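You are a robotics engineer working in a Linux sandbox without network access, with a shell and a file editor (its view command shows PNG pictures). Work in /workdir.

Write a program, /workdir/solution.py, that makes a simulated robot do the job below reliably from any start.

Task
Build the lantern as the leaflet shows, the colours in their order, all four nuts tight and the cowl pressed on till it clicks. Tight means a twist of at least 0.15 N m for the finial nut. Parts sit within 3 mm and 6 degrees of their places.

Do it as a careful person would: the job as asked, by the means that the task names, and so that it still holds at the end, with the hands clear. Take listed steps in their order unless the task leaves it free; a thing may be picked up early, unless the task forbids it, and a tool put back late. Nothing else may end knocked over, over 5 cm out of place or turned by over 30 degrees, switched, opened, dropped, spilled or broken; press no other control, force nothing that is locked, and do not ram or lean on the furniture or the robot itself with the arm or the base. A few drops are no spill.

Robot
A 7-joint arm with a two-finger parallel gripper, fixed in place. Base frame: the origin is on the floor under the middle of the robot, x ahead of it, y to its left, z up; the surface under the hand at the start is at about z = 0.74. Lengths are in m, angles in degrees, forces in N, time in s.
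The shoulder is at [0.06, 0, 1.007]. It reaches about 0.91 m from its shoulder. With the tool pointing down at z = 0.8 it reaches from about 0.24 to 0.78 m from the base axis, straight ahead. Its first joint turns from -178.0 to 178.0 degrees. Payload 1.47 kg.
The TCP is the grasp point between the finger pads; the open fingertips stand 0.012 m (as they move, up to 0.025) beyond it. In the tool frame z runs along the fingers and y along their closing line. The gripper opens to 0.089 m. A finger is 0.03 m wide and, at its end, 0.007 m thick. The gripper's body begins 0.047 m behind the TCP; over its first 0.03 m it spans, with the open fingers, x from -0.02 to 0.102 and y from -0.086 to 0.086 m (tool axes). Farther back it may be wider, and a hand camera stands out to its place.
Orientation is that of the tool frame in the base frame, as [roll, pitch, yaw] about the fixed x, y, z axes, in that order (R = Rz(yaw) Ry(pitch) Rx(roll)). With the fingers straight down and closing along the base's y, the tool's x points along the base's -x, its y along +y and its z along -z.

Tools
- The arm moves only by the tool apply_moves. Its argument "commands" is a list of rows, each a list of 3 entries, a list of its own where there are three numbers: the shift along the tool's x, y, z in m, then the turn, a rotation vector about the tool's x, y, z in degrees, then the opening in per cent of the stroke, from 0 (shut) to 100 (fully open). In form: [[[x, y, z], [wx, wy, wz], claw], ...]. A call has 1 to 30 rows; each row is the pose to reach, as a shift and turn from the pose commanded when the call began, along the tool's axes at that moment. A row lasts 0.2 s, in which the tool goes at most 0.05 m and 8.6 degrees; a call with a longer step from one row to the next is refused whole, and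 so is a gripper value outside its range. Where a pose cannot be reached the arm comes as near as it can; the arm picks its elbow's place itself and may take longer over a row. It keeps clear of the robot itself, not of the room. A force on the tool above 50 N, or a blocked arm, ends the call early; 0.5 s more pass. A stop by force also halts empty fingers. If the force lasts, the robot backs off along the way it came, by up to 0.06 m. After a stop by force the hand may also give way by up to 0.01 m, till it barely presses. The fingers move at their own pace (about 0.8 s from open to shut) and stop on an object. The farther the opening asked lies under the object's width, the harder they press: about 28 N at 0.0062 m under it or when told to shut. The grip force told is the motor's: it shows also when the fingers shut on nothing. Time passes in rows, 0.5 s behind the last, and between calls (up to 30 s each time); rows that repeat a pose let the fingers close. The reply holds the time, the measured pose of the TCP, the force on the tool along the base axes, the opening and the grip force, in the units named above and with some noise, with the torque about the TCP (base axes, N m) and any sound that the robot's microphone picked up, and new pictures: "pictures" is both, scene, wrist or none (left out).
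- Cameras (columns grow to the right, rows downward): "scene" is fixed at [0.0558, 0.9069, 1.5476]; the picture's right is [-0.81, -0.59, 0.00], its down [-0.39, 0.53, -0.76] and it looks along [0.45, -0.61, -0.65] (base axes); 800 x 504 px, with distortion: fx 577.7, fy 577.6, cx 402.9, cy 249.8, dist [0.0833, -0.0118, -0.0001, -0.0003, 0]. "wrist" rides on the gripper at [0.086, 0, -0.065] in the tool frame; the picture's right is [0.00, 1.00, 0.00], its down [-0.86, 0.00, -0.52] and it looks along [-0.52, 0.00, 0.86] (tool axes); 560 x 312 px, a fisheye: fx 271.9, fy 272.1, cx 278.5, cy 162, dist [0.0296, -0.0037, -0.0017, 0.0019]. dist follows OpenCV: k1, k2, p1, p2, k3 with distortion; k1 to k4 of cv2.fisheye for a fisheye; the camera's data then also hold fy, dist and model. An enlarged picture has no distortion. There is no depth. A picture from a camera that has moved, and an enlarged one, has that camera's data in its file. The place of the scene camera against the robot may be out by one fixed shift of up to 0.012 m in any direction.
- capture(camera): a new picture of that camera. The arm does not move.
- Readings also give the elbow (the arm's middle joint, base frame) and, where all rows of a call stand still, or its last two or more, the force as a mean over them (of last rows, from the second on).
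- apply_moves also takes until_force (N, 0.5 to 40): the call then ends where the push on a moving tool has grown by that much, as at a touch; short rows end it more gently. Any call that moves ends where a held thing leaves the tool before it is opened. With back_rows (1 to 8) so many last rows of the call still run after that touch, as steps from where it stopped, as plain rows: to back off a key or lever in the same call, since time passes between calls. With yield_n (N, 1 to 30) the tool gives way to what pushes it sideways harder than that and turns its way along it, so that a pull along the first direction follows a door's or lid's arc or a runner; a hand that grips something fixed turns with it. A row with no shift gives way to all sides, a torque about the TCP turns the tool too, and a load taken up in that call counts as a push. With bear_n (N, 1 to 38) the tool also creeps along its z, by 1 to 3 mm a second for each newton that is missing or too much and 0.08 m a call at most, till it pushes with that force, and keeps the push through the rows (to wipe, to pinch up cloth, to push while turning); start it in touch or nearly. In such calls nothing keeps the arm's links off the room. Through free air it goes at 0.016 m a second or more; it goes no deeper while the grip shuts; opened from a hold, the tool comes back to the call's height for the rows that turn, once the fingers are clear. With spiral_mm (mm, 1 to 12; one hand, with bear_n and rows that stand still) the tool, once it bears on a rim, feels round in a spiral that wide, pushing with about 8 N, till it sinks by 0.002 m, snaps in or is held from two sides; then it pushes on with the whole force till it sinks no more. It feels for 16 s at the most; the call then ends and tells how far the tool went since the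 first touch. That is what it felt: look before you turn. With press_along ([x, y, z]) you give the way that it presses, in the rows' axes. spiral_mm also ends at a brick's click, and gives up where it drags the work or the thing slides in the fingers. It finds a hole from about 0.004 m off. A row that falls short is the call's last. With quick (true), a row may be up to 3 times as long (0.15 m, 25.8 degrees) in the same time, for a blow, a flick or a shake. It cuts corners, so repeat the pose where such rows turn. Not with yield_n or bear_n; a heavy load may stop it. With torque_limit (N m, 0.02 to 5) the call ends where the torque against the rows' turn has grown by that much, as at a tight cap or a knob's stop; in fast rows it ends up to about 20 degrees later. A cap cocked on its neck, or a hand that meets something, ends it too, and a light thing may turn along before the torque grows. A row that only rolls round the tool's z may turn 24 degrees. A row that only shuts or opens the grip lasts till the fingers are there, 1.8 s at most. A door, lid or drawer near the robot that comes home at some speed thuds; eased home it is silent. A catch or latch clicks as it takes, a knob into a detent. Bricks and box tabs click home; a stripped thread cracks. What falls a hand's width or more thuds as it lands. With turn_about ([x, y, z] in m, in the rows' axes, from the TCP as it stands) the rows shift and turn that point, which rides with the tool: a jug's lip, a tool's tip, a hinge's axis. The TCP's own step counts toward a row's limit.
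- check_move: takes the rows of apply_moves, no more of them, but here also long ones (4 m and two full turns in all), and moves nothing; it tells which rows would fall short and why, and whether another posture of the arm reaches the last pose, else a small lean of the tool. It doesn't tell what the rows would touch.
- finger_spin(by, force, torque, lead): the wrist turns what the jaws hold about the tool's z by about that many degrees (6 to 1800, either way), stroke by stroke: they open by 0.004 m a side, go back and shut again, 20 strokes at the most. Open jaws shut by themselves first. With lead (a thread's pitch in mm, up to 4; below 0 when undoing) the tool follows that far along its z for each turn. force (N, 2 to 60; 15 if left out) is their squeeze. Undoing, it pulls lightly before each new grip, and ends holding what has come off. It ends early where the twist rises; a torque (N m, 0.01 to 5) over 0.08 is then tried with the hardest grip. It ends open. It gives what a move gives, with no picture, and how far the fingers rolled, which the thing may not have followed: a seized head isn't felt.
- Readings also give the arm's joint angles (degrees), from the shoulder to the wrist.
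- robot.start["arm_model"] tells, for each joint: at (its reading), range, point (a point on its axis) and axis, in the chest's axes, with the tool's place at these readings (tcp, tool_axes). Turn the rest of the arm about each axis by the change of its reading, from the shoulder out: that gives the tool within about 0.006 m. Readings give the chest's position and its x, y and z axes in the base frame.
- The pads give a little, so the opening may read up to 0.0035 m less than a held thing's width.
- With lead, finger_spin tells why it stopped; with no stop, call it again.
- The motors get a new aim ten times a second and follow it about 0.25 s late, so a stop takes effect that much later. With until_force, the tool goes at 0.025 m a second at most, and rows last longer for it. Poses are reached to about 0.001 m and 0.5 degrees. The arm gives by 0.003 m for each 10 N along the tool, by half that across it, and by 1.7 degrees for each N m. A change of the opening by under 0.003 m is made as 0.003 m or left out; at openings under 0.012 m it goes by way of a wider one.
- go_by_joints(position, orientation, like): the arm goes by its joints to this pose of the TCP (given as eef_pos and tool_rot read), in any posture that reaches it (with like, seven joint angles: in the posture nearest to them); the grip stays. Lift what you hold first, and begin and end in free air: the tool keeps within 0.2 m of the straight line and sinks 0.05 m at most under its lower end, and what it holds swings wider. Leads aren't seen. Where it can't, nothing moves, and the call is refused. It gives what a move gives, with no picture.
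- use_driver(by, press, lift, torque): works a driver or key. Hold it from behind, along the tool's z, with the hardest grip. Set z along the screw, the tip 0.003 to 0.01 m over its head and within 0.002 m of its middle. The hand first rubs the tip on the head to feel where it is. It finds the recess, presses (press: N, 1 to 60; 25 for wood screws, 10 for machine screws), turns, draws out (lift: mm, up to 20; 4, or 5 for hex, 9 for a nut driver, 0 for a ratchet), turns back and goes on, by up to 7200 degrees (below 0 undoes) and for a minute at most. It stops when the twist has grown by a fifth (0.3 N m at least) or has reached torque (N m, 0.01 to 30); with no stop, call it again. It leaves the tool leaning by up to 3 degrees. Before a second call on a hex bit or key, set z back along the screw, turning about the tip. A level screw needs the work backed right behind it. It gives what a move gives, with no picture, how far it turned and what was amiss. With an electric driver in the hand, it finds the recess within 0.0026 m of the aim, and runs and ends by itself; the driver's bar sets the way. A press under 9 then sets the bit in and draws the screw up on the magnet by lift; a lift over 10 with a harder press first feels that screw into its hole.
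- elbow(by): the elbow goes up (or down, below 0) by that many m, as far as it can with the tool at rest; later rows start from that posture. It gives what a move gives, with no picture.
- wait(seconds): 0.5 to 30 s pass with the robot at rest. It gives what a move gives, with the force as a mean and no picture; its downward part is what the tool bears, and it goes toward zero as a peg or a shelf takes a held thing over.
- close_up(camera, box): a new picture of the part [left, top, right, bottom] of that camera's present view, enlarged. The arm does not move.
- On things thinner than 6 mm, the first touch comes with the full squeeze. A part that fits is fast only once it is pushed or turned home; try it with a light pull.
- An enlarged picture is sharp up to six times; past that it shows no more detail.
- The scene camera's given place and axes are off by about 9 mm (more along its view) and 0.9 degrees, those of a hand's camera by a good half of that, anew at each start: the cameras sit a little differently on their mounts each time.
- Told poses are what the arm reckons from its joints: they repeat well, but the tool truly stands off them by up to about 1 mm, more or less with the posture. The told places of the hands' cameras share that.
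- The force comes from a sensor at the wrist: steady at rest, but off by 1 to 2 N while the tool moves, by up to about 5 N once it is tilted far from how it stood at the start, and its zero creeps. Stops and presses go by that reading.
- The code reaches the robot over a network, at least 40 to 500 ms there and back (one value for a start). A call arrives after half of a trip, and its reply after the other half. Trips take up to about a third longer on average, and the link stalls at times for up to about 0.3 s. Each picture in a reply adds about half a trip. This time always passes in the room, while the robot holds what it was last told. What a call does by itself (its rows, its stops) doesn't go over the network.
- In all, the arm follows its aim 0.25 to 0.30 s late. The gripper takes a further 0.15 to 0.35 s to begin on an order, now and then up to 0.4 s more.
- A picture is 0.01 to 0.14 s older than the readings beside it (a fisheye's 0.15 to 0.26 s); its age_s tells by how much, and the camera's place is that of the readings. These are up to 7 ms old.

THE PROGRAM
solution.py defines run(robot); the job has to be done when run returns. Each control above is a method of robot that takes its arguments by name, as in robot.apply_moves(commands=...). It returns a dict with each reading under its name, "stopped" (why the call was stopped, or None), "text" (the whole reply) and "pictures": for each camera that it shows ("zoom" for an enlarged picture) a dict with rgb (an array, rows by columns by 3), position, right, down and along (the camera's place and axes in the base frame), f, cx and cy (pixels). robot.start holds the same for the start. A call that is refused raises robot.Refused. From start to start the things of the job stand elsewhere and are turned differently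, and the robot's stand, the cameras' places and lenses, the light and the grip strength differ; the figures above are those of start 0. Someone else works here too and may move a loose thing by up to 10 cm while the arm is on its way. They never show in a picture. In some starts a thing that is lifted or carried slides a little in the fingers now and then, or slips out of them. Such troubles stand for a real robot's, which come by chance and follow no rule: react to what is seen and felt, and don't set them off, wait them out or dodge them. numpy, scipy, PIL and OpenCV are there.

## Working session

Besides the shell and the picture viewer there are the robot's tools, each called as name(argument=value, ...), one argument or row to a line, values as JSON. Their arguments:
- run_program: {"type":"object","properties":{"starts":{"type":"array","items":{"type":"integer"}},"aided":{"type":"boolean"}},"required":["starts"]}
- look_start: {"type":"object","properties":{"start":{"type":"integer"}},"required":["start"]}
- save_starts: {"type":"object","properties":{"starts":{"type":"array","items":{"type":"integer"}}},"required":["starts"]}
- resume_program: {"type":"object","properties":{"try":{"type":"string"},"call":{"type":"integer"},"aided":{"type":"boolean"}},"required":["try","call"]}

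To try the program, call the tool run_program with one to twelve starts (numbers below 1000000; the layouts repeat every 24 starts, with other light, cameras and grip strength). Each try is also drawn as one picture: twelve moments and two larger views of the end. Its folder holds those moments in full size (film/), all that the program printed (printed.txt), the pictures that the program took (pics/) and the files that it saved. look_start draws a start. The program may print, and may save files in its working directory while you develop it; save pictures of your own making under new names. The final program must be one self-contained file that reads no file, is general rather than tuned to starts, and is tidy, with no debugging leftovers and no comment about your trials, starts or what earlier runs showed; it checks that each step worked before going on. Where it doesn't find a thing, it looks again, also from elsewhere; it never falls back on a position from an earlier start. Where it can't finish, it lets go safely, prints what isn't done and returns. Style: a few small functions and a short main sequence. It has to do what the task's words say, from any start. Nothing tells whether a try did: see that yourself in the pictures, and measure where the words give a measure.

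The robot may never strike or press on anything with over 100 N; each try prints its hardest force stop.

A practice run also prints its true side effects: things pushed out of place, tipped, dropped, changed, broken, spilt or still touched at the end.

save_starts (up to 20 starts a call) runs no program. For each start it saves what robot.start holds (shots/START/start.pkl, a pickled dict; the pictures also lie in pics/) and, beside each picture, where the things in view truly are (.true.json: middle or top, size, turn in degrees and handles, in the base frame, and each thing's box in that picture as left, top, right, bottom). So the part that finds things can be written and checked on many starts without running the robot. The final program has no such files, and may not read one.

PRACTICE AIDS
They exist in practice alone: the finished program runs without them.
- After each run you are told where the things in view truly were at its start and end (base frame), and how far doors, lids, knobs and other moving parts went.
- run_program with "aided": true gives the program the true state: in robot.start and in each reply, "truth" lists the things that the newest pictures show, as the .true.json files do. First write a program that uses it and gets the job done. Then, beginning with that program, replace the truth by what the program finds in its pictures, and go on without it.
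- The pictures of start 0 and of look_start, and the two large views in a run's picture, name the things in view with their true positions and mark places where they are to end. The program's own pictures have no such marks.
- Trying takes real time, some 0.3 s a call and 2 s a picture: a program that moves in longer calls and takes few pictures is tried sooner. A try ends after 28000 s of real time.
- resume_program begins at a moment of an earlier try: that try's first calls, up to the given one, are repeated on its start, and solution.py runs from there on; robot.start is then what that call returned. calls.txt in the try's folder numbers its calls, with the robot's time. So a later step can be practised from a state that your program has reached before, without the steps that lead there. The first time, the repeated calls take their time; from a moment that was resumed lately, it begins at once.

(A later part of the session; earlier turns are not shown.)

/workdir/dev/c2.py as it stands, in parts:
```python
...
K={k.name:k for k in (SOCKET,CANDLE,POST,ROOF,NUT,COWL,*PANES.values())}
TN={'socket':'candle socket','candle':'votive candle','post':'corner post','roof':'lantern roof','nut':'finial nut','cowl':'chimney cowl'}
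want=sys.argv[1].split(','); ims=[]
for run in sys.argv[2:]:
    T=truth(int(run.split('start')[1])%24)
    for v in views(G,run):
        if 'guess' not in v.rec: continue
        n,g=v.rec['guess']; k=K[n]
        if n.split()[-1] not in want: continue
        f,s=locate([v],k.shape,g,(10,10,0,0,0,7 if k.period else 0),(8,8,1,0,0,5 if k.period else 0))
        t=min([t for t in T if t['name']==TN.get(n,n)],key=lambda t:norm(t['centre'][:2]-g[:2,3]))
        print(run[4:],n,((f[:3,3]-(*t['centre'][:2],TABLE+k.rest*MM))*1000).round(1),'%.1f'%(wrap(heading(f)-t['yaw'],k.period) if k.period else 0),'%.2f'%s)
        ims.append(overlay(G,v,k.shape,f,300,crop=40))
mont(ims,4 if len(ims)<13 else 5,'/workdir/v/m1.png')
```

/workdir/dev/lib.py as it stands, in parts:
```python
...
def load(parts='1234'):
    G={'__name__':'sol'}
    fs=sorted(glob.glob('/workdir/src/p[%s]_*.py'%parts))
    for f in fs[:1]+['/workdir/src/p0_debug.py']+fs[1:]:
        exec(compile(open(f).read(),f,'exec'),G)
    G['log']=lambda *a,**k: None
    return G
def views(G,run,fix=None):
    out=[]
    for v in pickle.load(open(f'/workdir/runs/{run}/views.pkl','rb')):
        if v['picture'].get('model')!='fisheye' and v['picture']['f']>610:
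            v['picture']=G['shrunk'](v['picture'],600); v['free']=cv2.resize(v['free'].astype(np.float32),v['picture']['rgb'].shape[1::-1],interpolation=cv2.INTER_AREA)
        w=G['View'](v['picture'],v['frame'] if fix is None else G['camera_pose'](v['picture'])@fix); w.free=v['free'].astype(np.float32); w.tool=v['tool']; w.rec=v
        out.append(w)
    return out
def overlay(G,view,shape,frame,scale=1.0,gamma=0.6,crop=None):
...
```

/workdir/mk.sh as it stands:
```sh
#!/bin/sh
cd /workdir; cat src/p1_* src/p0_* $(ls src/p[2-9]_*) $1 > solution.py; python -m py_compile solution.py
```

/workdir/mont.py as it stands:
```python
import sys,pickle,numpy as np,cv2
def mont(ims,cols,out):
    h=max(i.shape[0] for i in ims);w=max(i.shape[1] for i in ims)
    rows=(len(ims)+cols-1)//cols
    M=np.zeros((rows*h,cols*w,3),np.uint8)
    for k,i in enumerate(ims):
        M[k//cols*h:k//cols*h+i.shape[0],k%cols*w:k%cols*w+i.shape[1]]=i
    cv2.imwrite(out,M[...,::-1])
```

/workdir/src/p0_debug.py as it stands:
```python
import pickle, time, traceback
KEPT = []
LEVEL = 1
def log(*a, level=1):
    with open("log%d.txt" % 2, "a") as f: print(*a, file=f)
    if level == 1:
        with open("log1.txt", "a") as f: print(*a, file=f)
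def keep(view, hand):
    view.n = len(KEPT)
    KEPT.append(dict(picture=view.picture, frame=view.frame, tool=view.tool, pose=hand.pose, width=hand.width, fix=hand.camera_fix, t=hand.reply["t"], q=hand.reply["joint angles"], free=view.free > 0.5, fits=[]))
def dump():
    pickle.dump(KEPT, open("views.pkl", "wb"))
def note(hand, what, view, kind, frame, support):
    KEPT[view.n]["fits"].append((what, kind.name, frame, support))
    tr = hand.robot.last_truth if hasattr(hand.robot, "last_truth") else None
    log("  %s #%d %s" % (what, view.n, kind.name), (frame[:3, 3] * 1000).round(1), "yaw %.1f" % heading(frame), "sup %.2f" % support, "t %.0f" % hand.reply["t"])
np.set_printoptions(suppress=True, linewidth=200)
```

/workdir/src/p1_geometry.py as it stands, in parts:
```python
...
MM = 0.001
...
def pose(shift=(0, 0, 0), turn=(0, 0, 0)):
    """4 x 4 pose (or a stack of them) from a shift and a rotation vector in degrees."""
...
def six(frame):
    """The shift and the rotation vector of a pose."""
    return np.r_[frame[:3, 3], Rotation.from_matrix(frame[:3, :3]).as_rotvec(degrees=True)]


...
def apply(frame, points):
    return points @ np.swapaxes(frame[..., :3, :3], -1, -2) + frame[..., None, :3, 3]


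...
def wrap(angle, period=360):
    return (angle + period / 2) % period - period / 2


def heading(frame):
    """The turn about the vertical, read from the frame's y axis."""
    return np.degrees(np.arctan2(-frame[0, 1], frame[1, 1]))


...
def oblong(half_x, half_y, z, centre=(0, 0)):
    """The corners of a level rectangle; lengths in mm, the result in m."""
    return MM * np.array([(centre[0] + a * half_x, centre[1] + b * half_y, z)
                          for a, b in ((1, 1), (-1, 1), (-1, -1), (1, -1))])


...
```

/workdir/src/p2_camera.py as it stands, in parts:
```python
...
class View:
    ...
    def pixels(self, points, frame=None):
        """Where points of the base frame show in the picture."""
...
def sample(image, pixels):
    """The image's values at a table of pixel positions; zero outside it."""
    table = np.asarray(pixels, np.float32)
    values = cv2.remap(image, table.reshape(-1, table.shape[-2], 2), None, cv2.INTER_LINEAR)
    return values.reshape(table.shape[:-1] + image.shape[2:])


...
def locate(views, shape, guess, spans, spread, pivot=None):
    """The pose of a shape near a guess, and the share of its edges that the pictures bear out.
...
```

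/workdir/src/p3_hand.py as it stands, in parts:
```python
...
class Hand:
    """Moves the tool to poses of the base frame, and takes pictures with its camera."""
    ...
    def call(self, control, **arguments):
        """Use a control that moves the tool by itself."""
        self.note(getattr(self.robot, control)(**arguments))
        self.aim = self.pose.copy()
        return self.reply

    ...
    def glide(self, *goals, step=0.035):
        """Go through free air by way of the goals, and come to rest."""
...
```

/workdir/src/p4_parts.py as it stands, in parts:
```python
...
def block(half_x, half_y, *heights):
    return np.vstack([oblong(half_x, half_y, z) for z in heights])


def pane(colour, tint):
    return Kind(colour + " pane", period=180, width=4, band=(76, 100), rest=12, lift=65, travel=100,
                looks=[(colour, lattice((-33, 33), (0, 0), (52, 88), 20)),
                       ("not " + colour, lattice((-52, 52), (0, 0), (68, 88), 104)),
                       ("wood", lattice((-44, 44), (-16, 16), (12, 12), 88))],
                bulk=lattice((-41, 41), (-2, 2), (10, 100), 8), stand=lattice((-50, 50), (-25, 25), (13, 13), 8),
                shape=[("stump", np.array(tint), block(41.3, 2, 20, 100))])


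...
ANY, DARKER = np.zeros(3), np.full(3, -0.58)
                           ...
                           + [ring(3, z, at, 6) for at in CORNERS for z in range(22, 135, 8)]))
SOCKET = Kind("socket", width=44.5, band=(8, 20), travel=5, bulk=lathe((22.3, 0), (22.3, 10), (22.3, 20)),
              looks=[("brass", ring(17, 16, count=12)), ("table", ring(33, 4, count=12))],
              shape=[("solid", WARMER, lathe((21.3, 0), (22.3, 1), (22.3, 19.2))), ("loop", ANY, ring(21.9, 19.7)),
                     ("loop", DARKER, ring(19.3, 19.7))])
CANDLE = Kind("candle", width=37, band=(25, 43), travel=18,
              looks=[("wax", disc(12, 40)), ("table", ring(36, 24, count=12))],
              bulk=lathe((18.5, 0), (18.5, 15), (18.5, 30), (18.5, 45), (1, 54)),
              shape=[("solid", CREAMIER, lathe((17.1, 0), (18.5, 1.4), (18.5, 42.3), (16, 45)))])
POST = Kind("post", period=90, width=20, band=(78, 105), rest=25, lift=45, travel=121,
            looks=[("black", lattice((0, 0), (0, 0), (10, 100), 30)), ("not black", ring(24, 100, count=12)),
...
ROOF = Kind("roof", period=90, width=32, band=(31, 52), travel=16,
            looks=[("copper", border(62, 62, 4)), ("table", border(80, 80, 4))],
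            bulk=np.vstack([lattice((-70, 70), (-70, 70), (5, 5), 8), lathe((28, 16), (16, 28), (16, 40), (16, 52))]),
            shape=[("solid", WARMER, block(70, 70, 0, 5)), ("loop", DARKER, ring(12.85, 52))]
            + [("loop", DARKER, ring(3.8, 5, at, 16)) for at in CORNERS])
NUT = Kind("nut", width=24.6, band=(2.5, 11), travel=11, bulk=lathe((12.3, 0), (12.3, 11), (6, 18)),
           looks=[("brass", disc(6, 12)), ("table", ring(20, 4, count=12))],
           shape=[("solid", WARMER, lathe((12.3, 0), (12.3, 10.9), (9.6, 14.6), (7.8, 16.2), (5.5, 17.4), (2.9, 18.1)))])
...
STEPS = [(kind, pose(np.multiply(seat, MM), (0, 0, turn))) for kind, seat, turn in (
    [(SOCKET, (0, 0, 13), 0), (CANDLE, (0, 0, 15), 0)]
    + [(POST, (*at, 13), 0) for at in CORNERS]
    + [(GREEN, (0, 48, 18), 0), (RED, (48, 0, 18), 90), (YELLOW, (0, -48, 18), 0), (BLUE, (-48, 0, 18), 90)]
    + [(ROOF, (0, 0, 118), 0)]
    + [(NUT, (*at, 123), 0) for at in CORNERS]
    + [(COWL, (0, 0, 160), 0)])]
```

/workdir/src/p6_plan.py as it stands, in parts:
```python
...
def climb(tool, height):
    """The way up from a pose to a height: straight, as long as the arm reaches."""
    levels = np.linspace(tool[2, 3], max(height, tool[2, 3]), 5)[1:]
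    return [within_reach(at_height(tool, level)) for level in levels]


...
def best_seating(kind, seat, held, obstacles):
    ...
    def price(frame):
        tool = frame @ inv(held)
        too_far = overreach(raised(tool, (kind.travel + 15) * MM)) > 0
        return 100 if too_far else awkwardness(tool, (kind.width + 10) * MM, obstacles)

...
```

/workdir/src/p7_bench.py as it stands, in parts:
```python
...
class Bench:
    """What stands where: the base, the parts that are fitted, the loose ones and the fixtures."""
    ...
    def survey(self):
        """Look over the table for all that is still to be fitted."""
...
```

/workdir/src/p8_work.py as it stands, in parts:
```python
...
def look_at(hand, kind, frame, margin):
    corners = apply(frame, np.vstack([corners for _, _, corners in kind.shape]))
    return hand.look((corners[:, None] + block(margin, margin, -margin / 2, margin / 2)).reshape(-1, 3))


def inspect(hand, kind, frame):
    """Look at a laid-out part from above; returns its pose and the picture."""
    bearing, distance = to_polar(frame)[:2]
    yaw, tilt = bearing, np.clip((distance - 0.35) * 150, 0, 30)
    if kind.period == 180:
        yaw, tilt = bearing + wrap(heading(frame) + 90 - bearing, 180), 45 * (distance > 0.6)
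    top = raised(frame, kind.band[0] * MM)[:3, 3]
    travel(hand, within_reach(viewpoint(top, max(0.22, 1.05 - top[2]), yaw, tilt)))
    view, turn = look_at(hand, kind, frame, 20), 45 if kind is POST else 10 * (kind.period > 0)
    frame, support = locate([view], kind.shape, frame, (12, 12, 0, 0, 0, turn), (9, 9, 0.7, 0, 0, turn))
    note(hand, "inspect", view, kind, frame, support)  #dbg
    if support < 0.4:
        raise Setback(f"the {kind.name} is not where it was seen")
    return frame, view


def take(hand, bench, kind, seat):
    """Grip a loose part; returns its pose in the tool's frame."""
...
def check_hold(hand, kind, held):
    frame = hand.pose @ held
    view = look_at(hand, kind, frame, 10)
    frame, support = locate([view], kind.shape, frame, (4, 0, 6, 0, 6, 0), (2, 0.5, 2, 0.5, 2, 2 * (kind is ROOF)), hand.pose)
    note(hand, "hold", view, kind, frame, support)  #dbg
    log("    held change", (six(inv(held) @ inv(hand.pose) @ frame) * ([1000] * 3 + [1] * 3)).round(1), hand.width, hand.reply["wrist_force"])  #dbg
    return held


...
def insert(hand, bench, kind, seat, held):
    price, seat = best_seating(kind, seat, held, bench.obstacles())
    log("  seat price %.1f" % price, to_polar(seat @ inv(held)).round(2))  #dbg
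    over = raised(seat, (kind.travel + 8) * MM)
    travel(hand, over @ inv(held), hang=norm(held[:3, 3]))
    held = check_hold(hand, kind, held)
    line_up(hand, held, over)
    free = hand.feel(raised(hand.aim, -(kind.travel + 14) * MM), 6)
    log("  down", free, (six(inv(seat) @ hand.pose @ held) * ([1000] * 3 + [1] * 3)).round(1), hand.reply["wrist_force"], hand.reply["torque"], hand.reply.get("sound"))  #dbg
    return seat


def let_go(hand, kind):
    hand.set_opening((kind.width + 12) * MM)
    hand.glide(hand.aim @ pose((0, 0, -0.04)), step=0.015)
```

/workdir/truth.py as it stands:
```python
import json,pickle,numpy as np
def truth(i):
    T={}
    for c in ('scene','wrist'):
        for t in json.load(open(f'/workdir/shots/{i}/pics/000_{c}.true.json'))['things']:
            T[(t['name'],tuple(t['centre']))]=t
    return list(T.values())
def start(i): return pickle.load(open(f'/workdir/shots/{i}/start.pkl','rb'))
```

```bash
cd /workdir && cat runs/011_start6/log1.txt
```

```text
calibrated [-10.61   3.65   0.38  -0.05  -0.    -0.11  -4.23   4.8   11.35  -0.18  -0.24  -0.13] 0.66 [ 0.4993  0.0986  0.7404 -0.0494 -0.004  -0.112 ]
SOCKET
  inspect #16 socket [ 424.  -143.4  740.2] yaw -0.0 sup 0.55 t 63
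  grasp price 0.0 roll 7 tilt 0
  near #17 socket [ 424.1 -143.3  740.5] yaw -0.0 sup 0.60 t 67
  closed 0.0436 27.8 [0.0, 0.3, 0.0] across 0.1
  hold #18 socket [ 424.1 -143.5  740.1] yaw 0.0 sup 0.49 t 74
    held change [-0.1 -0.3 -0.4  0.3  1.6  0. ] 0.0436 [0.0, 0.3, 0.0]
  hold #19 socket [ 424.1 -143.5  747.2] yaw -0.0 sup 0.48 t 76
    held change [ 0.3 -0.6 -3.1 -0.1 -0.4 -0. ] 0.0436 [0.2, -0.1, -0.5]
  seat price 10.5 [ 12.63   0.45   0.78 -12.85   0.  ]
  hold #20 socket [499.4  98.7 760.4] yaw 15.0 sup 0.46 t 83
    held change [ 0.2 -0.4 -5.6  0.4  1.3  0. ] 0.0436 [-0.1, -0.1, -0.2]
  down False [ 0.6  0.6  6.4 -0.1 -0.1  0.1] [-0.5, 0.3, 0.4] [-0.03, -0.05, 0.0] None
CANDLE
  inspect #21 candle [337.1  86.5 740. ] yaw 0.0 sup 0.86 t 97
  grasp price 0.0 roll -2 tilt 0
  near #22 candle [337.3  86.9 740.5] yaw 0.0 sup 0.81 t 100
  closed 0.0369 27.8 [-0.2, -0.2, 0.6] across -0.3
  hold #23 candle [337.5  86.1 740. ] yaw -0.0 sup 0.54 t 107
    held change [ 0.1 -0.4 -0.5 -0.3 -0.1  0. ] 0.0369 [-0.2, -0.2, 0.6]
  hold #24 candle [337.3  86.3 749.4] yaw 0.0 sup 0.54 t 109
    held change [ 0.4 -0.3 -0.4 -0.2  0.   0. ] 0.0369 [-0.1, -0.1, -0.4]
  seat price 3.3 [12.65  0.45  0.81  2.24 -0.01]
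  hold #25 candle [506.6 100.8 779.4] yaw 0.0 sup 0.18 t 115
    held change [ 7.3  2.  -1.9  0.8 -2.9 -0. ] 0.0369 [0.0, -0.1, -0.5]
  down False [0.3 0.7 3.2 0.  0.  0.1] [-0.1, 0.3, 0.5] [-0.05, -0.02, -0.01] None
POST
  inspect #26 post [578.  -99.2 764.8] yaw -8.3 sup 0.64 t 125
  grasp price 0.3 roll 2 tilt 0
  near #27 post [578.2 -99.4 764.1] yaw -9.0 sup 0.66 t 129
  closed 0.02 27.6 [-0.2, -0.3, 0.3] across 0.1
  hold #28 post [577.5 -99.4 764.5] yaw -9.0 sup 0.75 t 135
    held change [-0.6 -0.2  0.4  0.2  0.3  0. ] 0.02 [-0.2, -0.3, 0.3]
  hold #29 post [577.1 -99.5 808.9] yaw -9.0 sup 0.76 t 138
    held change [-0.6 -0.7 -0.   0.2  0.4  0. ] 0.02 [-0.3, 0.2, -0.8]
  seat price 0.5 [ 16.7    0.51   0.86 -17.13   0.2 ]
  hold #30 post [547.  146.1 882.3] yaw -0.2 sup 0.57 t 143
    held change [ 0.1 -0.4 -0.3  0.1 -0.2  0. ] 0.02 [-0.1, -0.1, -0.7]
  down False [-0.5  0.3 -0.2 -0.   0.1 -0.1] [0.0, 0.8, 0.6] [0.03, 0.03, 0.0] None
POST
  inspect #31 post [586.7 -40.  764.8] yaw -8.5 sup 0.71 t 164
  grasp price 0.3 roll -4 tilt 0
  near #32 post [586.8 -40.2 763.8] yaw -8.9 sup 0.66 t 168
  closed 0.02 27.7 [0.1, 0.3, 0.1] across -0.3
  hold #33 post [586.  -40.3 764.2] yaw -8.9 sup 0.67 t 175
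    held change [-0.8  0.1  0.4  0.2  0.3 -0. ] 0.02 [0.1, 0.3, 0.1]
  hold #34 post [586.1 -40.7 809.2] yaw -8.9 sup 0.58 t 178
    held change [-1.  -0.2  0.2  0.1  0.4 -0. ] 0.02 [-0.1, 0.2, -0.9]
  seat price 0.5 [ 5.97  0.49  0.86 -6.39 -0.1 ]
  hold #35 post [546.2  50.8 882.7] yaw -0.3 sup 0.60 t 181
    held change [-1.  -0.3  0.7  0.   0.4 -0. ] 0.02 [-0.1, 0.1, -0.7]
  down False [ 0.4  0.7 -0.6  0.4  0.1 -0.2] [-0.7, 0.2, 0.6] [-0.02, -0.03, -0.01] None
POST
  inspect #36 post [ 569.2 -158.4  764.8] yaw -7.9 sup 0.72 t 203
  grasp price 0.4 roll 9 tilt 0
  near #37 post [ 569.4 -158.7  764.3] yaw -9.1 sup 0.57 t 207
  closed 0.02 28.1 [-0.1, -0.2, 0.0] across 0.0
  hold #38 post [ 569.  -158.7  764.3] yaw -9.1 sup 0.64 t 214
    held change [-0.4 -0.1 -0.   0.   0.2 -0. ] 0.02 [-0.1, -0.2, 0.0]
  hold #39 post [ 568.2 -158.9  809.3] yaw -9.1 sup 0.68 t 216
    held change [-0.6 -0.5 -0.2 -0.   0.2 -0. ] 0.02 [0.0, -0.1, -0.7]
  seat price 0.4 [ 20.55   0.42   0.86 -20.6    0.  ]
  hold #40 post [450.5 146.2 879.6] yaw -0.1 sup 0.77 t 221
    held change [-0.6 -0.3 -3.  -0.1  0.3 -0. ] 0.02 [0.1, 0.1, -0.5]
  down False [0.2 0.3 3.  0.  0.  0.2] [-0.1, -0.3, 0.6] [0.04, 0.08, 0.0] None
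POST
  inspect #41 post [ 560.8 -217.8  764.9] yaw -9.5 sup 0.63 t 238
  grasp price 0.3 roll 14 tilt 0
  near #42 post [ 561.  -218.   764.2] yaw -8.9 sup 0.54 t 242
  closed 0.02 28.0 [0.3, 0.3, 0.3] across 0.1
  hold #43 post [ 560.5 -218.1  764.2] yaw -8.9 sup 0.71 t 250
    held change [-0.4 -0.2  0.   0.3  0.1 -0. ] 0.02 [0.3, 0.3, 0.3]
  hold #44 post [ 560.  -218.2  809.2] yaw -9.0 sup 0.71 t 252
    held change [-0.8  0.2  0.4  0.2  0.5  0. ] 0.02 [0.3, 0.0, -0.6]
  seat price 0.3 [ 7.4   0.4   0.86 -7.59  0.  ]
  hold #45 post [450.6  50.7 882.9] yaw -0.2 sup 0.64 t 257
    held change [-0.8 -0.2  0.5  0.2  0.4  0. ] 0.02 [0.1, -0.1, -0.7]
  down False [ 0.4  0.1 -0.3 -0.1  0.  -0. ] [-0.4, -0.5, 0.9] [0.05, 0.05, 0.0] None
GREEN PANE
  inspect #46 green pane [441.2 297.3 751.7] yaw 78.4 sup 0.53 t 274
  grasp price 0.2 roll 40 tilt 0
  near #47 green pane [440.9 297.5 751. ] yaw 78.5 sup 0.57 t 280
  closed 0.004 26.4 [0.4, -0.1, 0.3] across 0.0
  hold #48 green pane [439.7 297.9 750.4] yaw 78.5 sup 0.61 t 287
    held change [ 0.2  1.3 -0.6  0.4  0.2 -0. ] 0.004 [0.4, -0.1, 0.3]
  hold #49 green pane [440.7 299.7 816.1] yaw 78.5 sup 0.49 t 290
    held change [ 1.7  0.3  0.1  0.2 -0.6 -0. ] 0.004 [0.2, -0.2, -0.6]
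  seat price 0.0 [ 18.46   0.46   0.86 -18.68  -0.1 ]
  hold #50 green pane [501.1 147.1 866.4] yaw 0.0 sup 0.73 t 295
    held change [ 1.6  0.3  0.6  0.5 -0.2 -0. ] 0.004 [0.2, -0.5, -0.5]
  down False [ 0.8  0.6 -0.2  0.3 -0.1  0.1] [0.0, 0.1, 0.2] [-0.04, 0.0, -0.01] None
RED PANE
  inspect #51 red pane [539.3 277.7 751.8] yaw 78.4 sup 0.54 t 309
  grasp price 0.9 roll 48 tilt 0
  near #52 red pane [538.5 277.3 750.8] yaw 78.3 sup 0.50 t 315
  closed 0.004 25.4 [0.1, -0.3, 0.1] across 0.1
  hold #53 red pane [537.9 277.9 751.2] yaw 78.2 sup 0.73 t 322
    held change [ 0.4  0.6  0.4  0.5  0.1 -0. ] 0.004 [0.1, -0.3, 0.1]
  hold #54 red pane [538.5 277.5 815.9] yaw 78.2 sup 0.63 t 325
    held change [ 0.8  0.3  0.1  0.2 -0.2 -0. ] 0.004 [0.1, 0.2, -0.7]
  seat price 0.6 [11.43  0.5   0.86 78.6  -0.15]
  hold #55 red pane [546.2  98.2 866.7] yaw 89.6 sup 0.76 t 329
    held change [-0.1  0.7  0.7  0.5 -0.  -0. ] 0.004 [0.2, -0.2, -0.4]
  down False [ 0.5 -1.  -0.6 -0.1 -0.  -0.1] [-0.1, 0.1, 1.1] [0.02, 0.01, 0.0] None
YELLOW PANE
  inspect #56 yellow pane [393.9 306.8 752. ] yaw 74.9 sup 0.28 t 351
Traceback (most recent call last):
  File "solution.py", line 877, in run
    held = take(hand, bench, kind, seat)
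  File "solution.py", line 813, in take
    frame, first_view = inspect(hand, kind, bench.pop(kind))
                        ~~~~~~~^^^^^^^^^^^^^^^^^^^^^^^^^^^^^
  File "solution.py", line 807, in inspect
    raise Setback(f"the {kind.name} is not where it was seen")
<run_path>.Setback: the yellow pane is not where it was seen
```

```bash
cd /workdir/dev && cat > sh.py <<'EOF'
from lib import *
G=load('123456'); globals().update(G)
K={k.name:k for k,_ in STEPS}
V=views(G,sys.argv[1]); ims=[]; size=int(sys.argv[3]) if len(sys.argv)>3 else 320
for i in map(int,sys.argv[2].split(',')):
    v=V[i]
    if v.rec['fits']:
        w,n,f,s=v.rec['fits'][-1]; im=overlay(G,v,K[n].shape,f,size,crop=int(sys.argv[4]) if len(sys.argv)>4 else 30)
    else: im=cv2.resize(v.rgb,None,fx=size/max(v.rgb.shape),fy=size/max(v.rgb.shape),interpolation=cv2.INTER_AREA)
    im=np.ascontiguousarray(im); cv2.putText(im,str(i),(3,14),0,.5,(255,255,0),1); ims.append(im)
mont(ims,min(len(ims),1400//size),'/workdir/v/m1.png')
EOF
python sh.py 011_start6 18,20,24,25,30,40,46,49,50,51,55,56
```

```text
(no output)
```

View /workdir/v/m1.png

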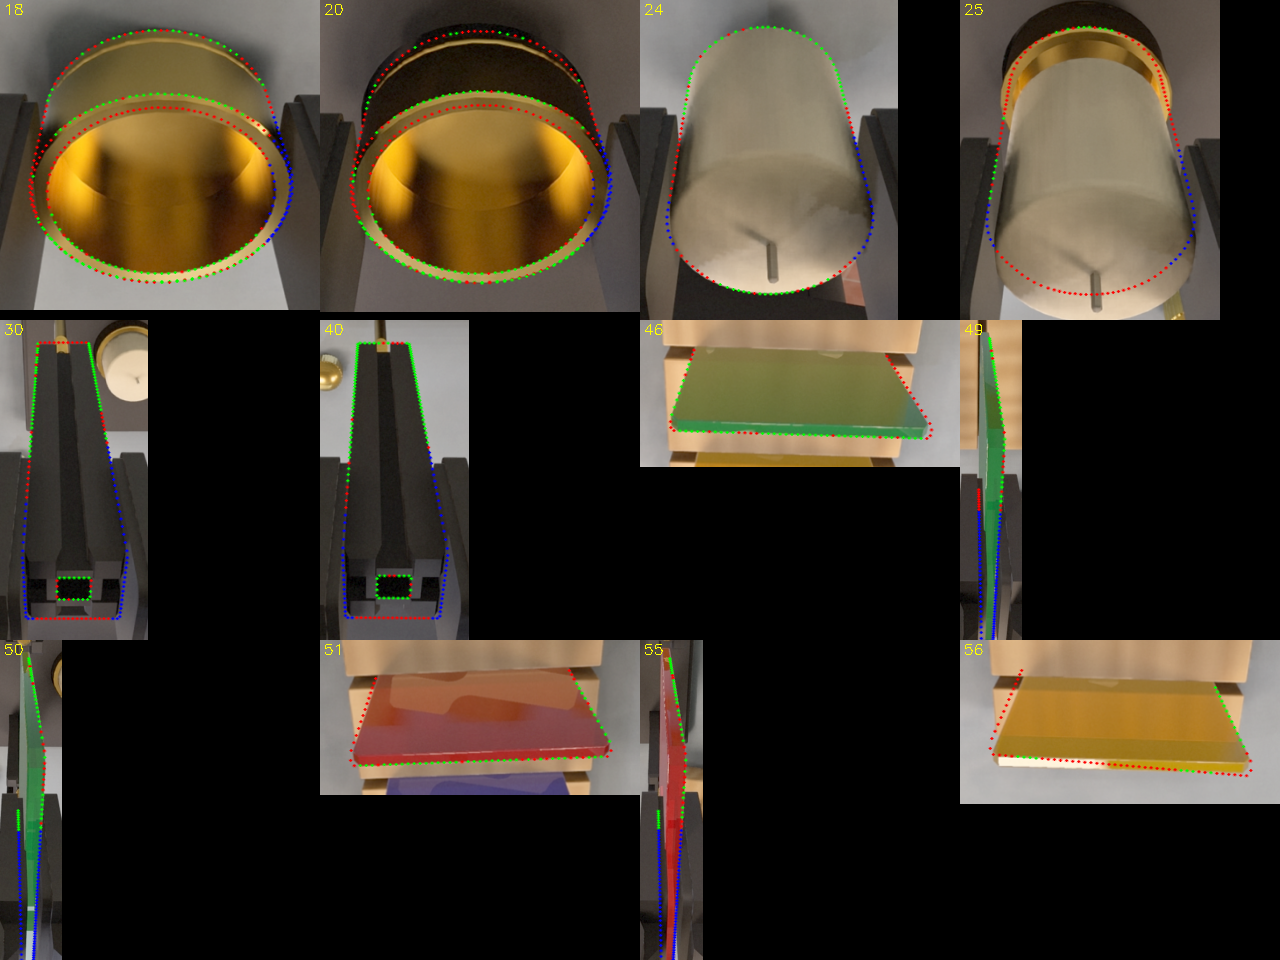

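```bash
cd /workdir/dev && cat > c4.py <<'EOF'
from lib import *
G=load('123456'); globals().update(G)
V=views(G,'011_start6'); ims=[]
for i,fr in ((46,pose((0.4403,0.2978,0.7524),(0,0,78.7))),(51,pose((0.5383,0.2781,0.7524),(0,0,78.7))),(56,pose((0.3913,0.3076,0.7524),(0,0,78.7)))):
    v=V[i]
    # rectify onto the pane's plane: x across, z up (far face and near face differ by 4 mm)
    cam=apply(inv(fr),v.frame[None,:3,3])[0]; sgn=np.sign(cam[1]); print(cam)
    X,Z=np.meshgrid(np.arange(-50,50,.25),np.arange(112,0,-.25))
    P=np.dstack([X,0*X+2*sgn,Z])*MM
    im=sample(v.rgb,v.pixels(apply(fr,P.reshape(-1,3))).reshape(*X.shape,2)).copy()
    for x in (-40,40): im[::6,int((x+50)*4)]=(0,0,255)
    im[int(12*4),::6]=(0,0,255)
    ims.append(im)
mont(ims,3,'/workdir/v/m1.png')
EOF
python c4.py
```

```text
[ 0.01478333 -0.0742354   0.27164957]
[ 0.00578577 -0.08149376  0.27155058]
[ 0.00546225 -0.08132344  0.27117669]
```

View /workdir/v/m1.png

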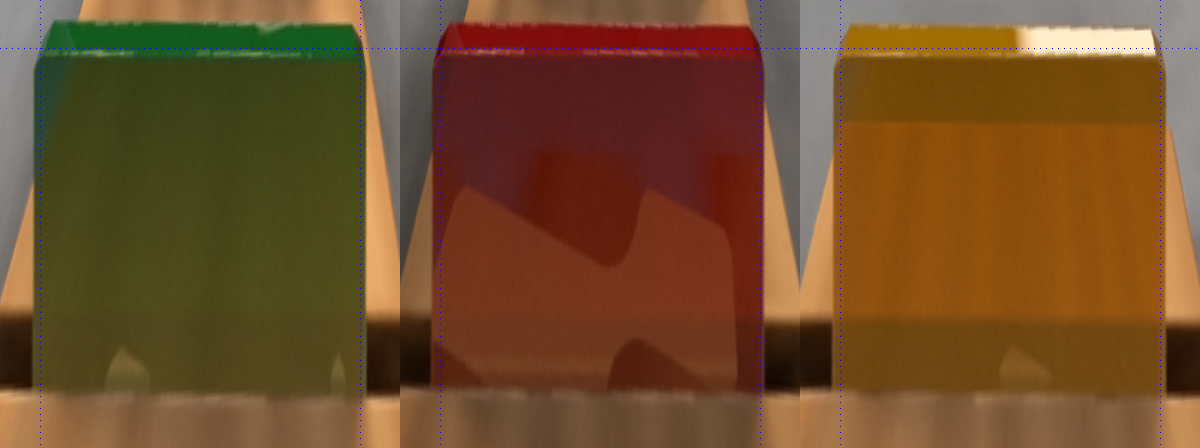

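```bash
cd /workdir && python - <<'EOF'
s=open('src/p4_parts.py').read()
s=s.replace('''shape=[("stump", np.array(tint), block(41.3, 2, 20, 100))])''','''shape=[("stump", np.array(tint), np.vstack([block(41.3, 1.8, 20, 98), oblong(39.7, 1.7, 99.5)])),
                       ("loop", ANY, oblong(39.7, 1.7, 99.5))])''')
s=s.replace('(SOCKET, (0, 0, 13), 0), (CANDLE, (0, 0, 15), 0)','(SOCKET, (0, 0, 14), 0), (CANDLE, (0, 0, 17.5), 0)').replace("(*at, 13)","(*at, 14)").replace("(0, 0, 118)","(0, 0, 119)").replace("(*at, 123)","(*at, 124)")
s=s.replace("band=(8, 20), travel=5","band=(6.5, 20), travel=4").replace("band=(25, 43), travel=18","band=(21, 43), travel=17").replace("travel=121","travel=120").replace("band=(78, 105)","band=(72, 105)").replace("band=(76, 100)","band=(70, 100)")
open('src/p4_parts.py','w').write(s)
s=open('src/p8_work.py').read()
s=s.replace("(9, 9, 0.7, 0, 0, turn))","(9, 9, 1, 0, 0, turn))").replace("support < 0.4","support < 0.25")
s=s.replace("(4, 0, 6, 0, 6, 0), (2, 0.5, 2, 0.5, 2, 2 * (kind is ROOF)), hand.pose)","(0, 0, 12, 0, 0, 0), (0.7, 0.3, 3, 0.3, 0.7, 1 * (kind is ROOF)), hand.pose)")
s=s.replace("(kind.travel + 8) * MM","(kind.travel + 15) * MM").replace("(kind.travel + 14) * MM","(kind.travel + 20) * MM")
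open('src/p8_work.py','w').write(s)
s=open('src/p0_debug.py').read()
a=s.index('def note')
s=s[:a]+'''TN={'socket':'candle socket','candle':'votive candle','post':'corner post','roof':'lantern roof','nut':'finial nut','cowl':'chimney cowl'}
class Spy:
    def __init__(self, robot): self.r=robot; self.start=robot.start; self.Refused=robot.Refused; self.truth=None; self.n=0
    def __getattr__(self, name):
        def f(**k):
            self.n+=1
            r=getattr(self.r,name)(**k)
            if r.get("truth"): self.truth=r["truth"]
            if name not in ("apply_moves","capture","close_up") or "bear_n" in k or r.get("sound"): log("    [%d]"%self.n,name,{a:b for a,b in k.items() if a!="commands"},r["text"][:900].replace("\\n"," | "),level=2)
            return r
        return f
def note(hand, what, view, kind, frame, support):
    KEPT[view.n]["fits"].append((what, kind.name, frame, support))
    tr = getattr(hand.robot, "truth", None); e=""
    if isinstance(tr, dict): tr=tr.get("things")
    tr=[t for t in tr or [] if t["name"]==TN.get(kind.name,kind.name)]
    if tr:
        c=lambda t: apply(frame,np.array([[0,0,t["size"][2]/2 if not t.get("tilt") or t["tilt"]<30 else 0]]))[0]
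        t=min(tr,key=lambda t:norm(t["centre"]-c(t)))
        KEPT[view.n]["truth"]=t
        e="err %s tilt %s"%(((c(t)-t["centre"])*1000).round(1),t.get("tilt"))+(" dyaw %.1f"%wrap(heading(frame)-t["yaw"],kind.period) if kind.period else "")
    log("  %s #%d [%s]" % (what, view.n, getattr(hand.robot,"n","")), (frame[:3, 3] * 1000).round(1), "sup %.2f" % support, "t %.0f" % hand.reply["t"], e)
np.set_printoptions(suppress=True, linewidth=200)
'''
open('src/p0_debug.py','w').write(s)
EOF
cat > dev/e8.py <<'EOF'
def run(robot):
    try:
        robot = Spy(robot)
        hand = Hand(robot)
        bench = Bench(hand)
        bench.survey()
        for kind, seat in STEPS[:12]:
            log(kind.name.upper())
            seat = bench.base @ seat
            held = take(hand, bench, kind, seat)
            hand.glide(*climb(hand.aim, hand.aim[2, 3] + kind.lift * MM), step=0.012)
            check_hold(hand, kind, held)
            seat = insert(hand, bench, kind, seat, held)
            if kind is NUT:
                pickle.dump((hand.camera_fix, hand.mount, hand.lens, bench.base, [(k.name,f) for k,f in bench.loose], held, seat), open("state.pkl","wb"))
                log("call", robot.n)
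                for k in range(4):
                    r = hand.call("finger_spin", by=1080, force=15, torque=0.2, lead=1.0)
                    log(r["text"][:700])
                    view = look_at(hand, kind, seat, 15)
                    note(hand, "spun", view, kind, *locate([view], kind.shape, seat, (0,0,12,0,0,0),(.3,.3,5,0,0,0)))
                    if r["stopped"]: break
            let_go(hand, kind)
            bench.fitted.append((kind, seat))
    except Exception:
        log(traceback.format_exc())
    dump()
EOF
./mk.sh dev/e8.py
```

```text
(no output)
```

run_program(
  starts=[6],
  aided=true,
)

```text
start 6: the program ran to its end; ended at 485 s after 234 calls; force stops 0; side effects: none; picture: runs/012_start6/film.png
truly, at the start (base frame, m): candle socket middle [0.425, -0.143, 0.75], turned 89.0 degrees; votive candle middle [0.338, 0.088, 0.767], turned 63.0 degrees; corner post middle [0.588, -0.039, 0.818], turned -98.0 degrees; blue pane middle [0.49, 0.289, 0.802], turned -101.0 degrees; corner post middle [0.579, -0.099, 0.818], turned -98.0 degrees; yellow pane middle [0.392, 0.309, 0.802], turned -101.0 degrees; corner post middle [0.571, -0.158, 0.818], turned -98.0 degrees; red pane middle [0.539, 0.279, 0.802], turned -101.0 degrees; corner post middle [0.562, -0.217, 0.818], turned -98.0 degrees; green pane middle [0.441, 0.299, 0.802], turned -101.0 degrees; lantern roof middle [0.488, 0.477, 0.766], turned -69.0 degrees; finial nut middle [0.382, 0.186, 0.749], turned 70.0 degrees; finial nut middle [0.389, 0.018, 0.749], turned -5.0 degrees; finial nut middle [0.727, 0.115, 0.749], turned 124.0 degrees; finial nut middle [0.362, -0.201, 0.749], turned -17.0 degrees; chimney cowl middle [0.375, -0.041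, 0.753], turned 36.0 degrees
truly, at the end (base frame, m): candle socket middle [0.5, 0.099, 0.764], turned 105.0 degrees; corner post middle [0.548, 0.052, 0.807], turned -90.0 degrees; blue pane middle [0.451, 0.101, 0.809], turned -90.0 degrees; corner post middle [0.548, 0.148, 0.807], turned 2.0 degrees; yellow pane middle [0.501, 0.051, 0.809], turned 180.0 degrees; corner post middle [0.452, 0.148, 0.807], turned 0.0 degrees; red pane middle [0.548, 0.1, 0.809], turned -90.0 degrees; corner post middle [0.452, 0.052, 0.807], turned -90.0 degrees; green pane middle [0.509, 0.201, 0.77], turned -161.0 degrees; lantern roof middle [0.501, 0.099, 0.885], turned -90.0 degrees; finial nut middle [0.382, 0.186, 0.749], turned 70.0 degrees; finial nut middle [0.362, 0.082, 0.749], turned -4.0 degrees; finial nut middle [0.727, 0.115, 0.749], turned 124.0 degrees; finial nut middle [0.362, -0.201, 0.749], turned -17.0 degrees; chimney cowl middle [0.375, -0.041, 0.753], turned 36.0 degrees; lantern base middle [0.5, 0.1, 0.807], turned -90.0 degrees
```

```bash
cd /workdir && grep -v -e inspect -e near -e price runs/012_start6/log1.txt | cut -c1-150; grep -n -i -e 'thud' -e 'left' -e 'clic' runs/012_start6/log2.txt | cut -c1-400 | head
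```

```text
calibrated [-10.6    3.68   0.41  -0.06   0.01  -0.09  -4.23   4.5   11.54  -0.22  -0.23  -0.14] 0.67 [ 0.4993  0.0986  0.7404 -0.0553  0.0063 -0.0891
SOCKET
  closed 0.0436 28.0 [0.0, 0.1, 0.2] across -0.1
  hold #18 [44] [ 423.6 -143.6  749.7] sup 0.53 t 76 err [-1.4 -0.6 -0.3] tilt 0
    held change [-0.2 -0.6 -0.4 -0.1  0.   0. ] 0.0436 [-0.2, 0.4, -0.4]
  hold #19 [46] [499.4  98.3 772.1] sup 0.46 t 82 err [-0.6 -0.6  0.1] tilt 0
    held change [-0.4 -0.3 -0.3 -0.   0.2  0. ] 0.0436 [-0.1, 0.0, -0.5]
  down False [ 0.3  0.3 -0.3 -0.   0.   0.1] [-0.6, 0.0, 0.5] [-0.02, -0.07, -0.01] None
CANDLE
  closed 0.0369 27.6 [-0.1, 0.2, 0.1] across 0.1
  hold #22 [60] [337.7  87.  749.8] sup 0.51 t 107 err [-1.3 -0.9 -0.2] tilt 0
    held change [-0.4 -0.7 -0.4 -0.3  0.1  0. ] 0.0369 [0.0, -0.1, -0.4]
  hold #23 [62] [499.6  97.9 789.5] sup 0.38 t 112 err [-0.5 -1.  -0.5] tilt 0
    held change [ 0.2 -0.4 -0.2 -0.2 -0.1 -0. ] 0.0369 [-0.2, 0.1, -0.4]
  down False [-0.8 -0.   0.2  0.  -0.2 -0.1] [0.2, -0.3, 0.3] [0.05, 0.04, -0.01] None
POST
  closed 0.02 27.8 [-0.3, 0.0, 0.2] across 0.1
  hold #26 [78] [577.7 -98.5 809.5] sup 0.65 t 142 err [-1.3  0.1 -1. ] tilt 0 dyaw -0.5
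    held change [-0.6  1.   0.   0.5  0.   0. ] 0.02 [0.1, -0.3, -0.7]
  hold #27 [80] [545.4 146.3 889.6] sup 0.67 t 148 err [-0.9 -0.8 -0.9] tilt 0 dyaw -0.1
    held change [-0.4  1.4  0.4  0.5 -0.1  0. ] 0.02 [0.2, -0.2, -0.5]
  down False [ 0.4 -0.5 -1.   0.2 -0.1  0. ] [-0.2, -0.3, 0.4] [0.06, -0.02, -0.01] None
POST
  closed 0.02 28.0 [-0.4, 0.0, 0.2] across 0.1
  hold #30 [97] [585.4 -39.7 808.8] sup 0.73 t 183 err [-1.2 -0.8 -0.7] tilt 0 dyaw -0.7
    held change [-0.9 -0.3 -0.2  0.1  0.5  0. ] 0.02 [-0.2, 0.0, -0.5]
  hold #31 [99] [546.9  50.1 889.9] sup 0.65 t 187 err [-0.6 -0.7 -0.6] tilt 0 dyaw -0.1
    held change [-0.8 -0.6  0.2 -0.   0.4 -0. ] 0.02 [-0.3, 0.0, -0.5]
  down False [ 0.   0.5 -0.9 -0.1  0.1  0. ] [-0.1, -0.1, 0.5] [0.01, -0.07, 0.01] None
POST
  closed 0.02 27.7 [-0.1, 0.1, 0.2] across -0.3
  hold #34 [116] [ 570.  -157.5  809.1] sup 0.75 t 223 err [-1.4  0.2 -0.4] tilt 0 dyaw 0.2
    held change [ 0.3  0.8  0.1  0.4 -0.3  0. ] 0.02 [-0.1, 0.0, -0.7]
  hold #35 [118] [450.9 146.6 889.9] sup 0.66 t 229 err [-0.7 -1.4 -0.6] tilt 0 dyaw -0.2
    held change [-0.4  1.1  0.3  0.4 -0.1  0. ] 0.02 [-0.1, 0.0, -0.4]
  down False [ 0.9 -0.6 -1.3 -0.   0.  -0.1] [0.1, 0.1, 0.4] [-0.03, 0.04, 0.0] None
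POST
  closed 0.02 27.7 [0.4, -0.2, 0.3] across 0.5
  hold #38 [135] [ 560.6 -218.4  808.9] sup 0.64 t 265 err [-2.1 -0.3 -1.6] tilt 0 dyaw -0.4
    held change [-0.6 -0.7 -0.2 -0.1  0.3  0. ] 0.02 [-0.2, -0.3, -0.8]
  hold #39 [137] [450.6  49.9 889.3] sup 0.64 t 270 err [-1.  -0.9 -1.2] tilt 0 dyaw -1.2
    held change [-0.7 -0.4 -0.1  0.   0.3  0. ] 0.02 [0.1, -0.2, -0.1]
  down False [ 0.   0.2 -1.3 -0.2  0.1 -0. ] [0.0, 0.1, 1.1] [-0.02, 0.04, 0.0] None
GREEN PANE
  closed 0.004 25.9 [0.1, -0.2, 0.3] across 0.3
  hold #42 [154] [440.9 297.3 817.1] sup 0.66 t 307 err [-0.1 -1.7  0.1] tilt 0 dyaw -0.6
    held change [ 0.3 -0.2  0.4  0.   0.   0. ] 0.004 [0.3, -0.5, -0.6]
  hold #43 [156] [499.7 145.9 866.4] sup 0.20 t 313 err [-1.2 -1.  -7.6] tilt 0 dyaw -0.0
    held change [ 0.4 -0.2 -7.1 -0.1  0.2  0. ] 0.004 [0.3, -0.1, -0.5]
  down False [ 1.  -0.5 96.4 -0.  -0.1  0.2] [0.4, -0.1, 0.7] [0.01, -0.04, 0.01] None
RED PANE
  closed 0.004 25.8 [0.7, -0.2, 0.5] across 0.2
  hold #46 [172] [538.7 277.5 814.7] sup 0.11 t 343 err [-0.5 -1.6 17.7] tilt 0 dyaw 0.4
    held change [ 0.1  0.  -1.8 -0.1 -0.   0. ] 0.004 [0.5, 0.1, -1.0]
  hold #47 [174] [547.2  98.7 866.2] sup 0.40 t 347 err [-1.1 -1.4 12.2] tilt 0 dyaw -0.3
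    held change [ 0.3 -0.3 -7.4 -0.3 -0.   0. ] 0.004 [0.4, 0.0, -0.4]
  down False [-0.6 -1.1 20.3 -0.2 -0.2 -0.1] [0.1, -0.5, 0.2] [0.06, 0.03, 0.0] None
YELLOW PANE
  closed 0.004 26.0 [-0.1, 0.4, 0.0] across -0.3
  hold #50 [189] [392.8 307.1 817.4] sup 0.47 t 381 err [ 0.6 -1.9  0.4] tilt 0 dyaw 0.3
    held change [ 0.4 -0.4  0.1 -0.1 -0.1 -0. ] 0.004 [0.4, 0.1, -0.7]
  hold #51 [191] [499.7  50.9 873. ] sup 0.54 t 386 err [-2.1 -0.3  0. ] tilt 0 dyaw 0.3
    held change [-0.2  0.2  0.1  0.2  0.2  0. ] 0.004 [0.3, 0.1, -0.4]
  down False [-0.2 -0.3  0.6  0.2 -0.  -0.1] [0.0, 0.4, 0.6] [-0.05, -0.03, 0.0] None
BLUE PANE
  closed 0.004 26.2 [0.1, 0.7, 0.5] across 0.2
  hold #54 [205] [490.4 287.1 816.5] sup 0.58 t 419 err [-0.7 -2.  -0.5] tilt 0 dyaw 0.3
    held change [ 0.1 -0.  -0.6 -0.1 -0.1  0. ] 0.004 [0.2, -0.1, -0.7]
  hold #55 [207] [450.2  97.8 873.3] sup 0.51 t 423 err [-1.3 -1.9  0.3] tilt 0 dyaw -0.4
    held change [-0.4  0.4 -0.1  0.2  0.2 -0. ] 0.004 [0.1, 0.1, -0.8]
  down False [ 0.5  0.5  1.1  0.4  0.  -0.2] [-0.4, 0.0, 1.1] [0.07, 0.02, 0.01] None
ROOF
  closed 0.0316 28.4 [0.4, 0.4, 0.4] across -0.1
  hold #58 [222] [487.3 475.4 749.7] sup 0.63 t 456 err [-0.7 -1.6 -0.3] tilt 0 dyaw -0.6
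    held change [ 0.1  0.1  0.2  0.1 -0.   0.1] 0.0316 [0.1, 0.1, -2.7]
  hold #59 [224] [499.1  98.7 890.5] sup 0.56 t 463 err [-0.9 -0.4  0.5] tilt 0 dyaw 0.0
    held change [ 0.1  0.2  0.7  0.1 -0.1  0.2] 0.0316 [0.0, 0.4, -2.8]
  down False [ 0.4 -0.2 -0.4  0.1  0.1 -0. ] [0.3, 0.3, -1.9] [-0.06, -0.02, 0.01] None
NUT
  closed 0.0 21.9 [-0.2, -0.1, 0.1] across 0.5
Traceback (most recent call last):
  File "solution.py", line 897, in run
    held = take(hand, bench, kind, seat)
  File "solution.py", line 848, in take
    raise Setback(f"the {kind.name} was not gripped")
<run_path>.Setback: the nut was not gripped
```

```bash
cd /workdir/dev && python - <<'EOF'
from lib import *
G=load('123456'); globals().update(G)
V=views(G,'012_start6'); ims=[]
for i in (42,43,46,47,50,51,54,55):
    v=V[i]; im=(255*(v.rgb/255.)**.6).astype(np.uint8); w,n,f,s=v.rec['fits'][-1]
    t=v.rec['truth']; T=pose(np.array(t['centre'])+(-.0007,-.0014,-.05))@pose(turn=six(f)[3:])
    S=v.pixels(apply(T,block(41.3,0,0,100))); c=int(S[:,0].mean()); print(i,im.shape,S.round(),v.picture['f'])
    for x,y in S: cv2.line(im,(int(x)-30,int(y)),(int(x)-18,int(y)),(255,255,0))
    ims.append(im[:,max(c-70,0):c+70])
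mont(ims,8,'/workdir/v/m1.png')
EOF
grep -n -B1 -A6 ' 87[0-9]\.[0-9]\] .* 0.004 ' ../runs/012_start6/log2.txt | head -5;  awk '/GREEN/,/RED/' ../runs/012_start6/log2.txt | tail -14 | cut -c1-250
```

```text
42 (560, 560, 3) [[262.  37.]
 [257. 280.]
 [257. 280.]
 [262.  37.]
 [281. 242.]
 [265. 599.]
 [265. 599.]
 [281. 242.]] 546.0
43 (560, 560, 3) [[250.  30.]
 [244. 276.]
 [244. 276.]
 [250.  30.]
 [269. 233.]
 [251. 599.]
 [251. 599.]
 [269. 233.]] 551.5
46 (560, 560, 3) [[262.  24.]
 [259. 249.]
 [259. 249.]
 [262.  24.]
 [272. 169.]
 [264. 500.]
 [264. 500.]
 [272. 169.]] 541.6
47 (560, 560, 3) [[250.  17.]
 [247. 245.]
 [247. 245.]
 [250.  17.]
 [261. 163.]
 [252. 498.]
 [252. 498.]
 [261. 163.]] 546.7
50 (560, 560, 3) [[257.  38.]
 [254. 280.]
 [254. 280.]
 [257.  38.]
 [271. 243.]
 [259. 598.]
 [259. 598.]
 [271. 243.]] 543.0
51 (560, 560, 3) [[249.  29.]
 [244. 276.]
 [244. 276.]
 [249.  29.]
 [281. 230.]
 [259. 599.]
 [259. 599.]
 [281. 230.]] 548.0
54 (560, 560, 3) [[259.  39.]
 [254. 281.]
 [254. 281.]
 [259.  39.]
 [281. 246.]
 [263. 600.]
 [263. 600.]
 [281. 246.]] 542.5
55 (560, 560, 3) [[247.  32.]
 [242. 277.]
 [242. 277.]
 [247.  32.]
 [279. 235.]
 [256. 598.]
 [256. 598.]
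 [279. 235.]] 548.0
250-    move [547.5  97.8 882.7] [0.2, -0.1, -0.6] 0.004  
251:    move [548.4  97.6 873.5] [0.1, -0.5, 0.2] 0.004 stopped in row 5: the force on the tool changed by as much as was asked; the commanded pos 
252-  down False [-0.6 -1.1 20.3 -0.2 -0.2 -0.1] [0.1, -0.5, 0.2] [0.06, 0.03, 0.0] None
253-    move [547.1  97.8 913.3] [0.1, 0.0, 0.1] 0.0159  
254-YELLOW PANE
  hold #43 [156] [499.7 145.9 866.4] sup 0.20 t 313 err [-1.2 -1.  -7.6] tilt 0 dyaw -0.0
    held change [ 0.4 -0.2 -7.1 -0.1  0.2  0. ] 0.004 [0.3, -0.1, -0.5]
    miss [ 0.1   0.55 -0.  ] [-0.04 -0.11  0.07]
    move [500.4 146.8 968.3] [0.4, -0.3, -0.8] 0.004  
    miss [-0.8  -0.35  0.  ] [-0.04 -0.11  0.17]
    move [499.  146.5 968.1] [0.1, 0.2, -0.9] 0.004  
    miss [ 0.6  -0.05  0.  ] [-0.04 -0.11  0.07]
    move [499.  146.5 968.1] [-0.1, 0.3, -1.0] 0.004  
    miss [ 0.6  -0.05  0.  ] [-0.04 -0.11  0.07]
    move [500.1 146.7 968.5] [0.2, 0.0, -0.5] 0.004  
    move [500.6 146.  949.8] [0.4, -0.1, 0.7] 0.004 stopped in row 7: the force on the tool changed by as much as was asked; the commanded pos 
  down False [ 1.  -0.5 96.4 -0.  -0.1  0.2] [0.4, -0.1, 0.7] [0.01, -0.04, 0.01] None
    move [500.  146.6 989.7] [0.5, -0.2, -0.1] 0.0159  
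RED PANE
```

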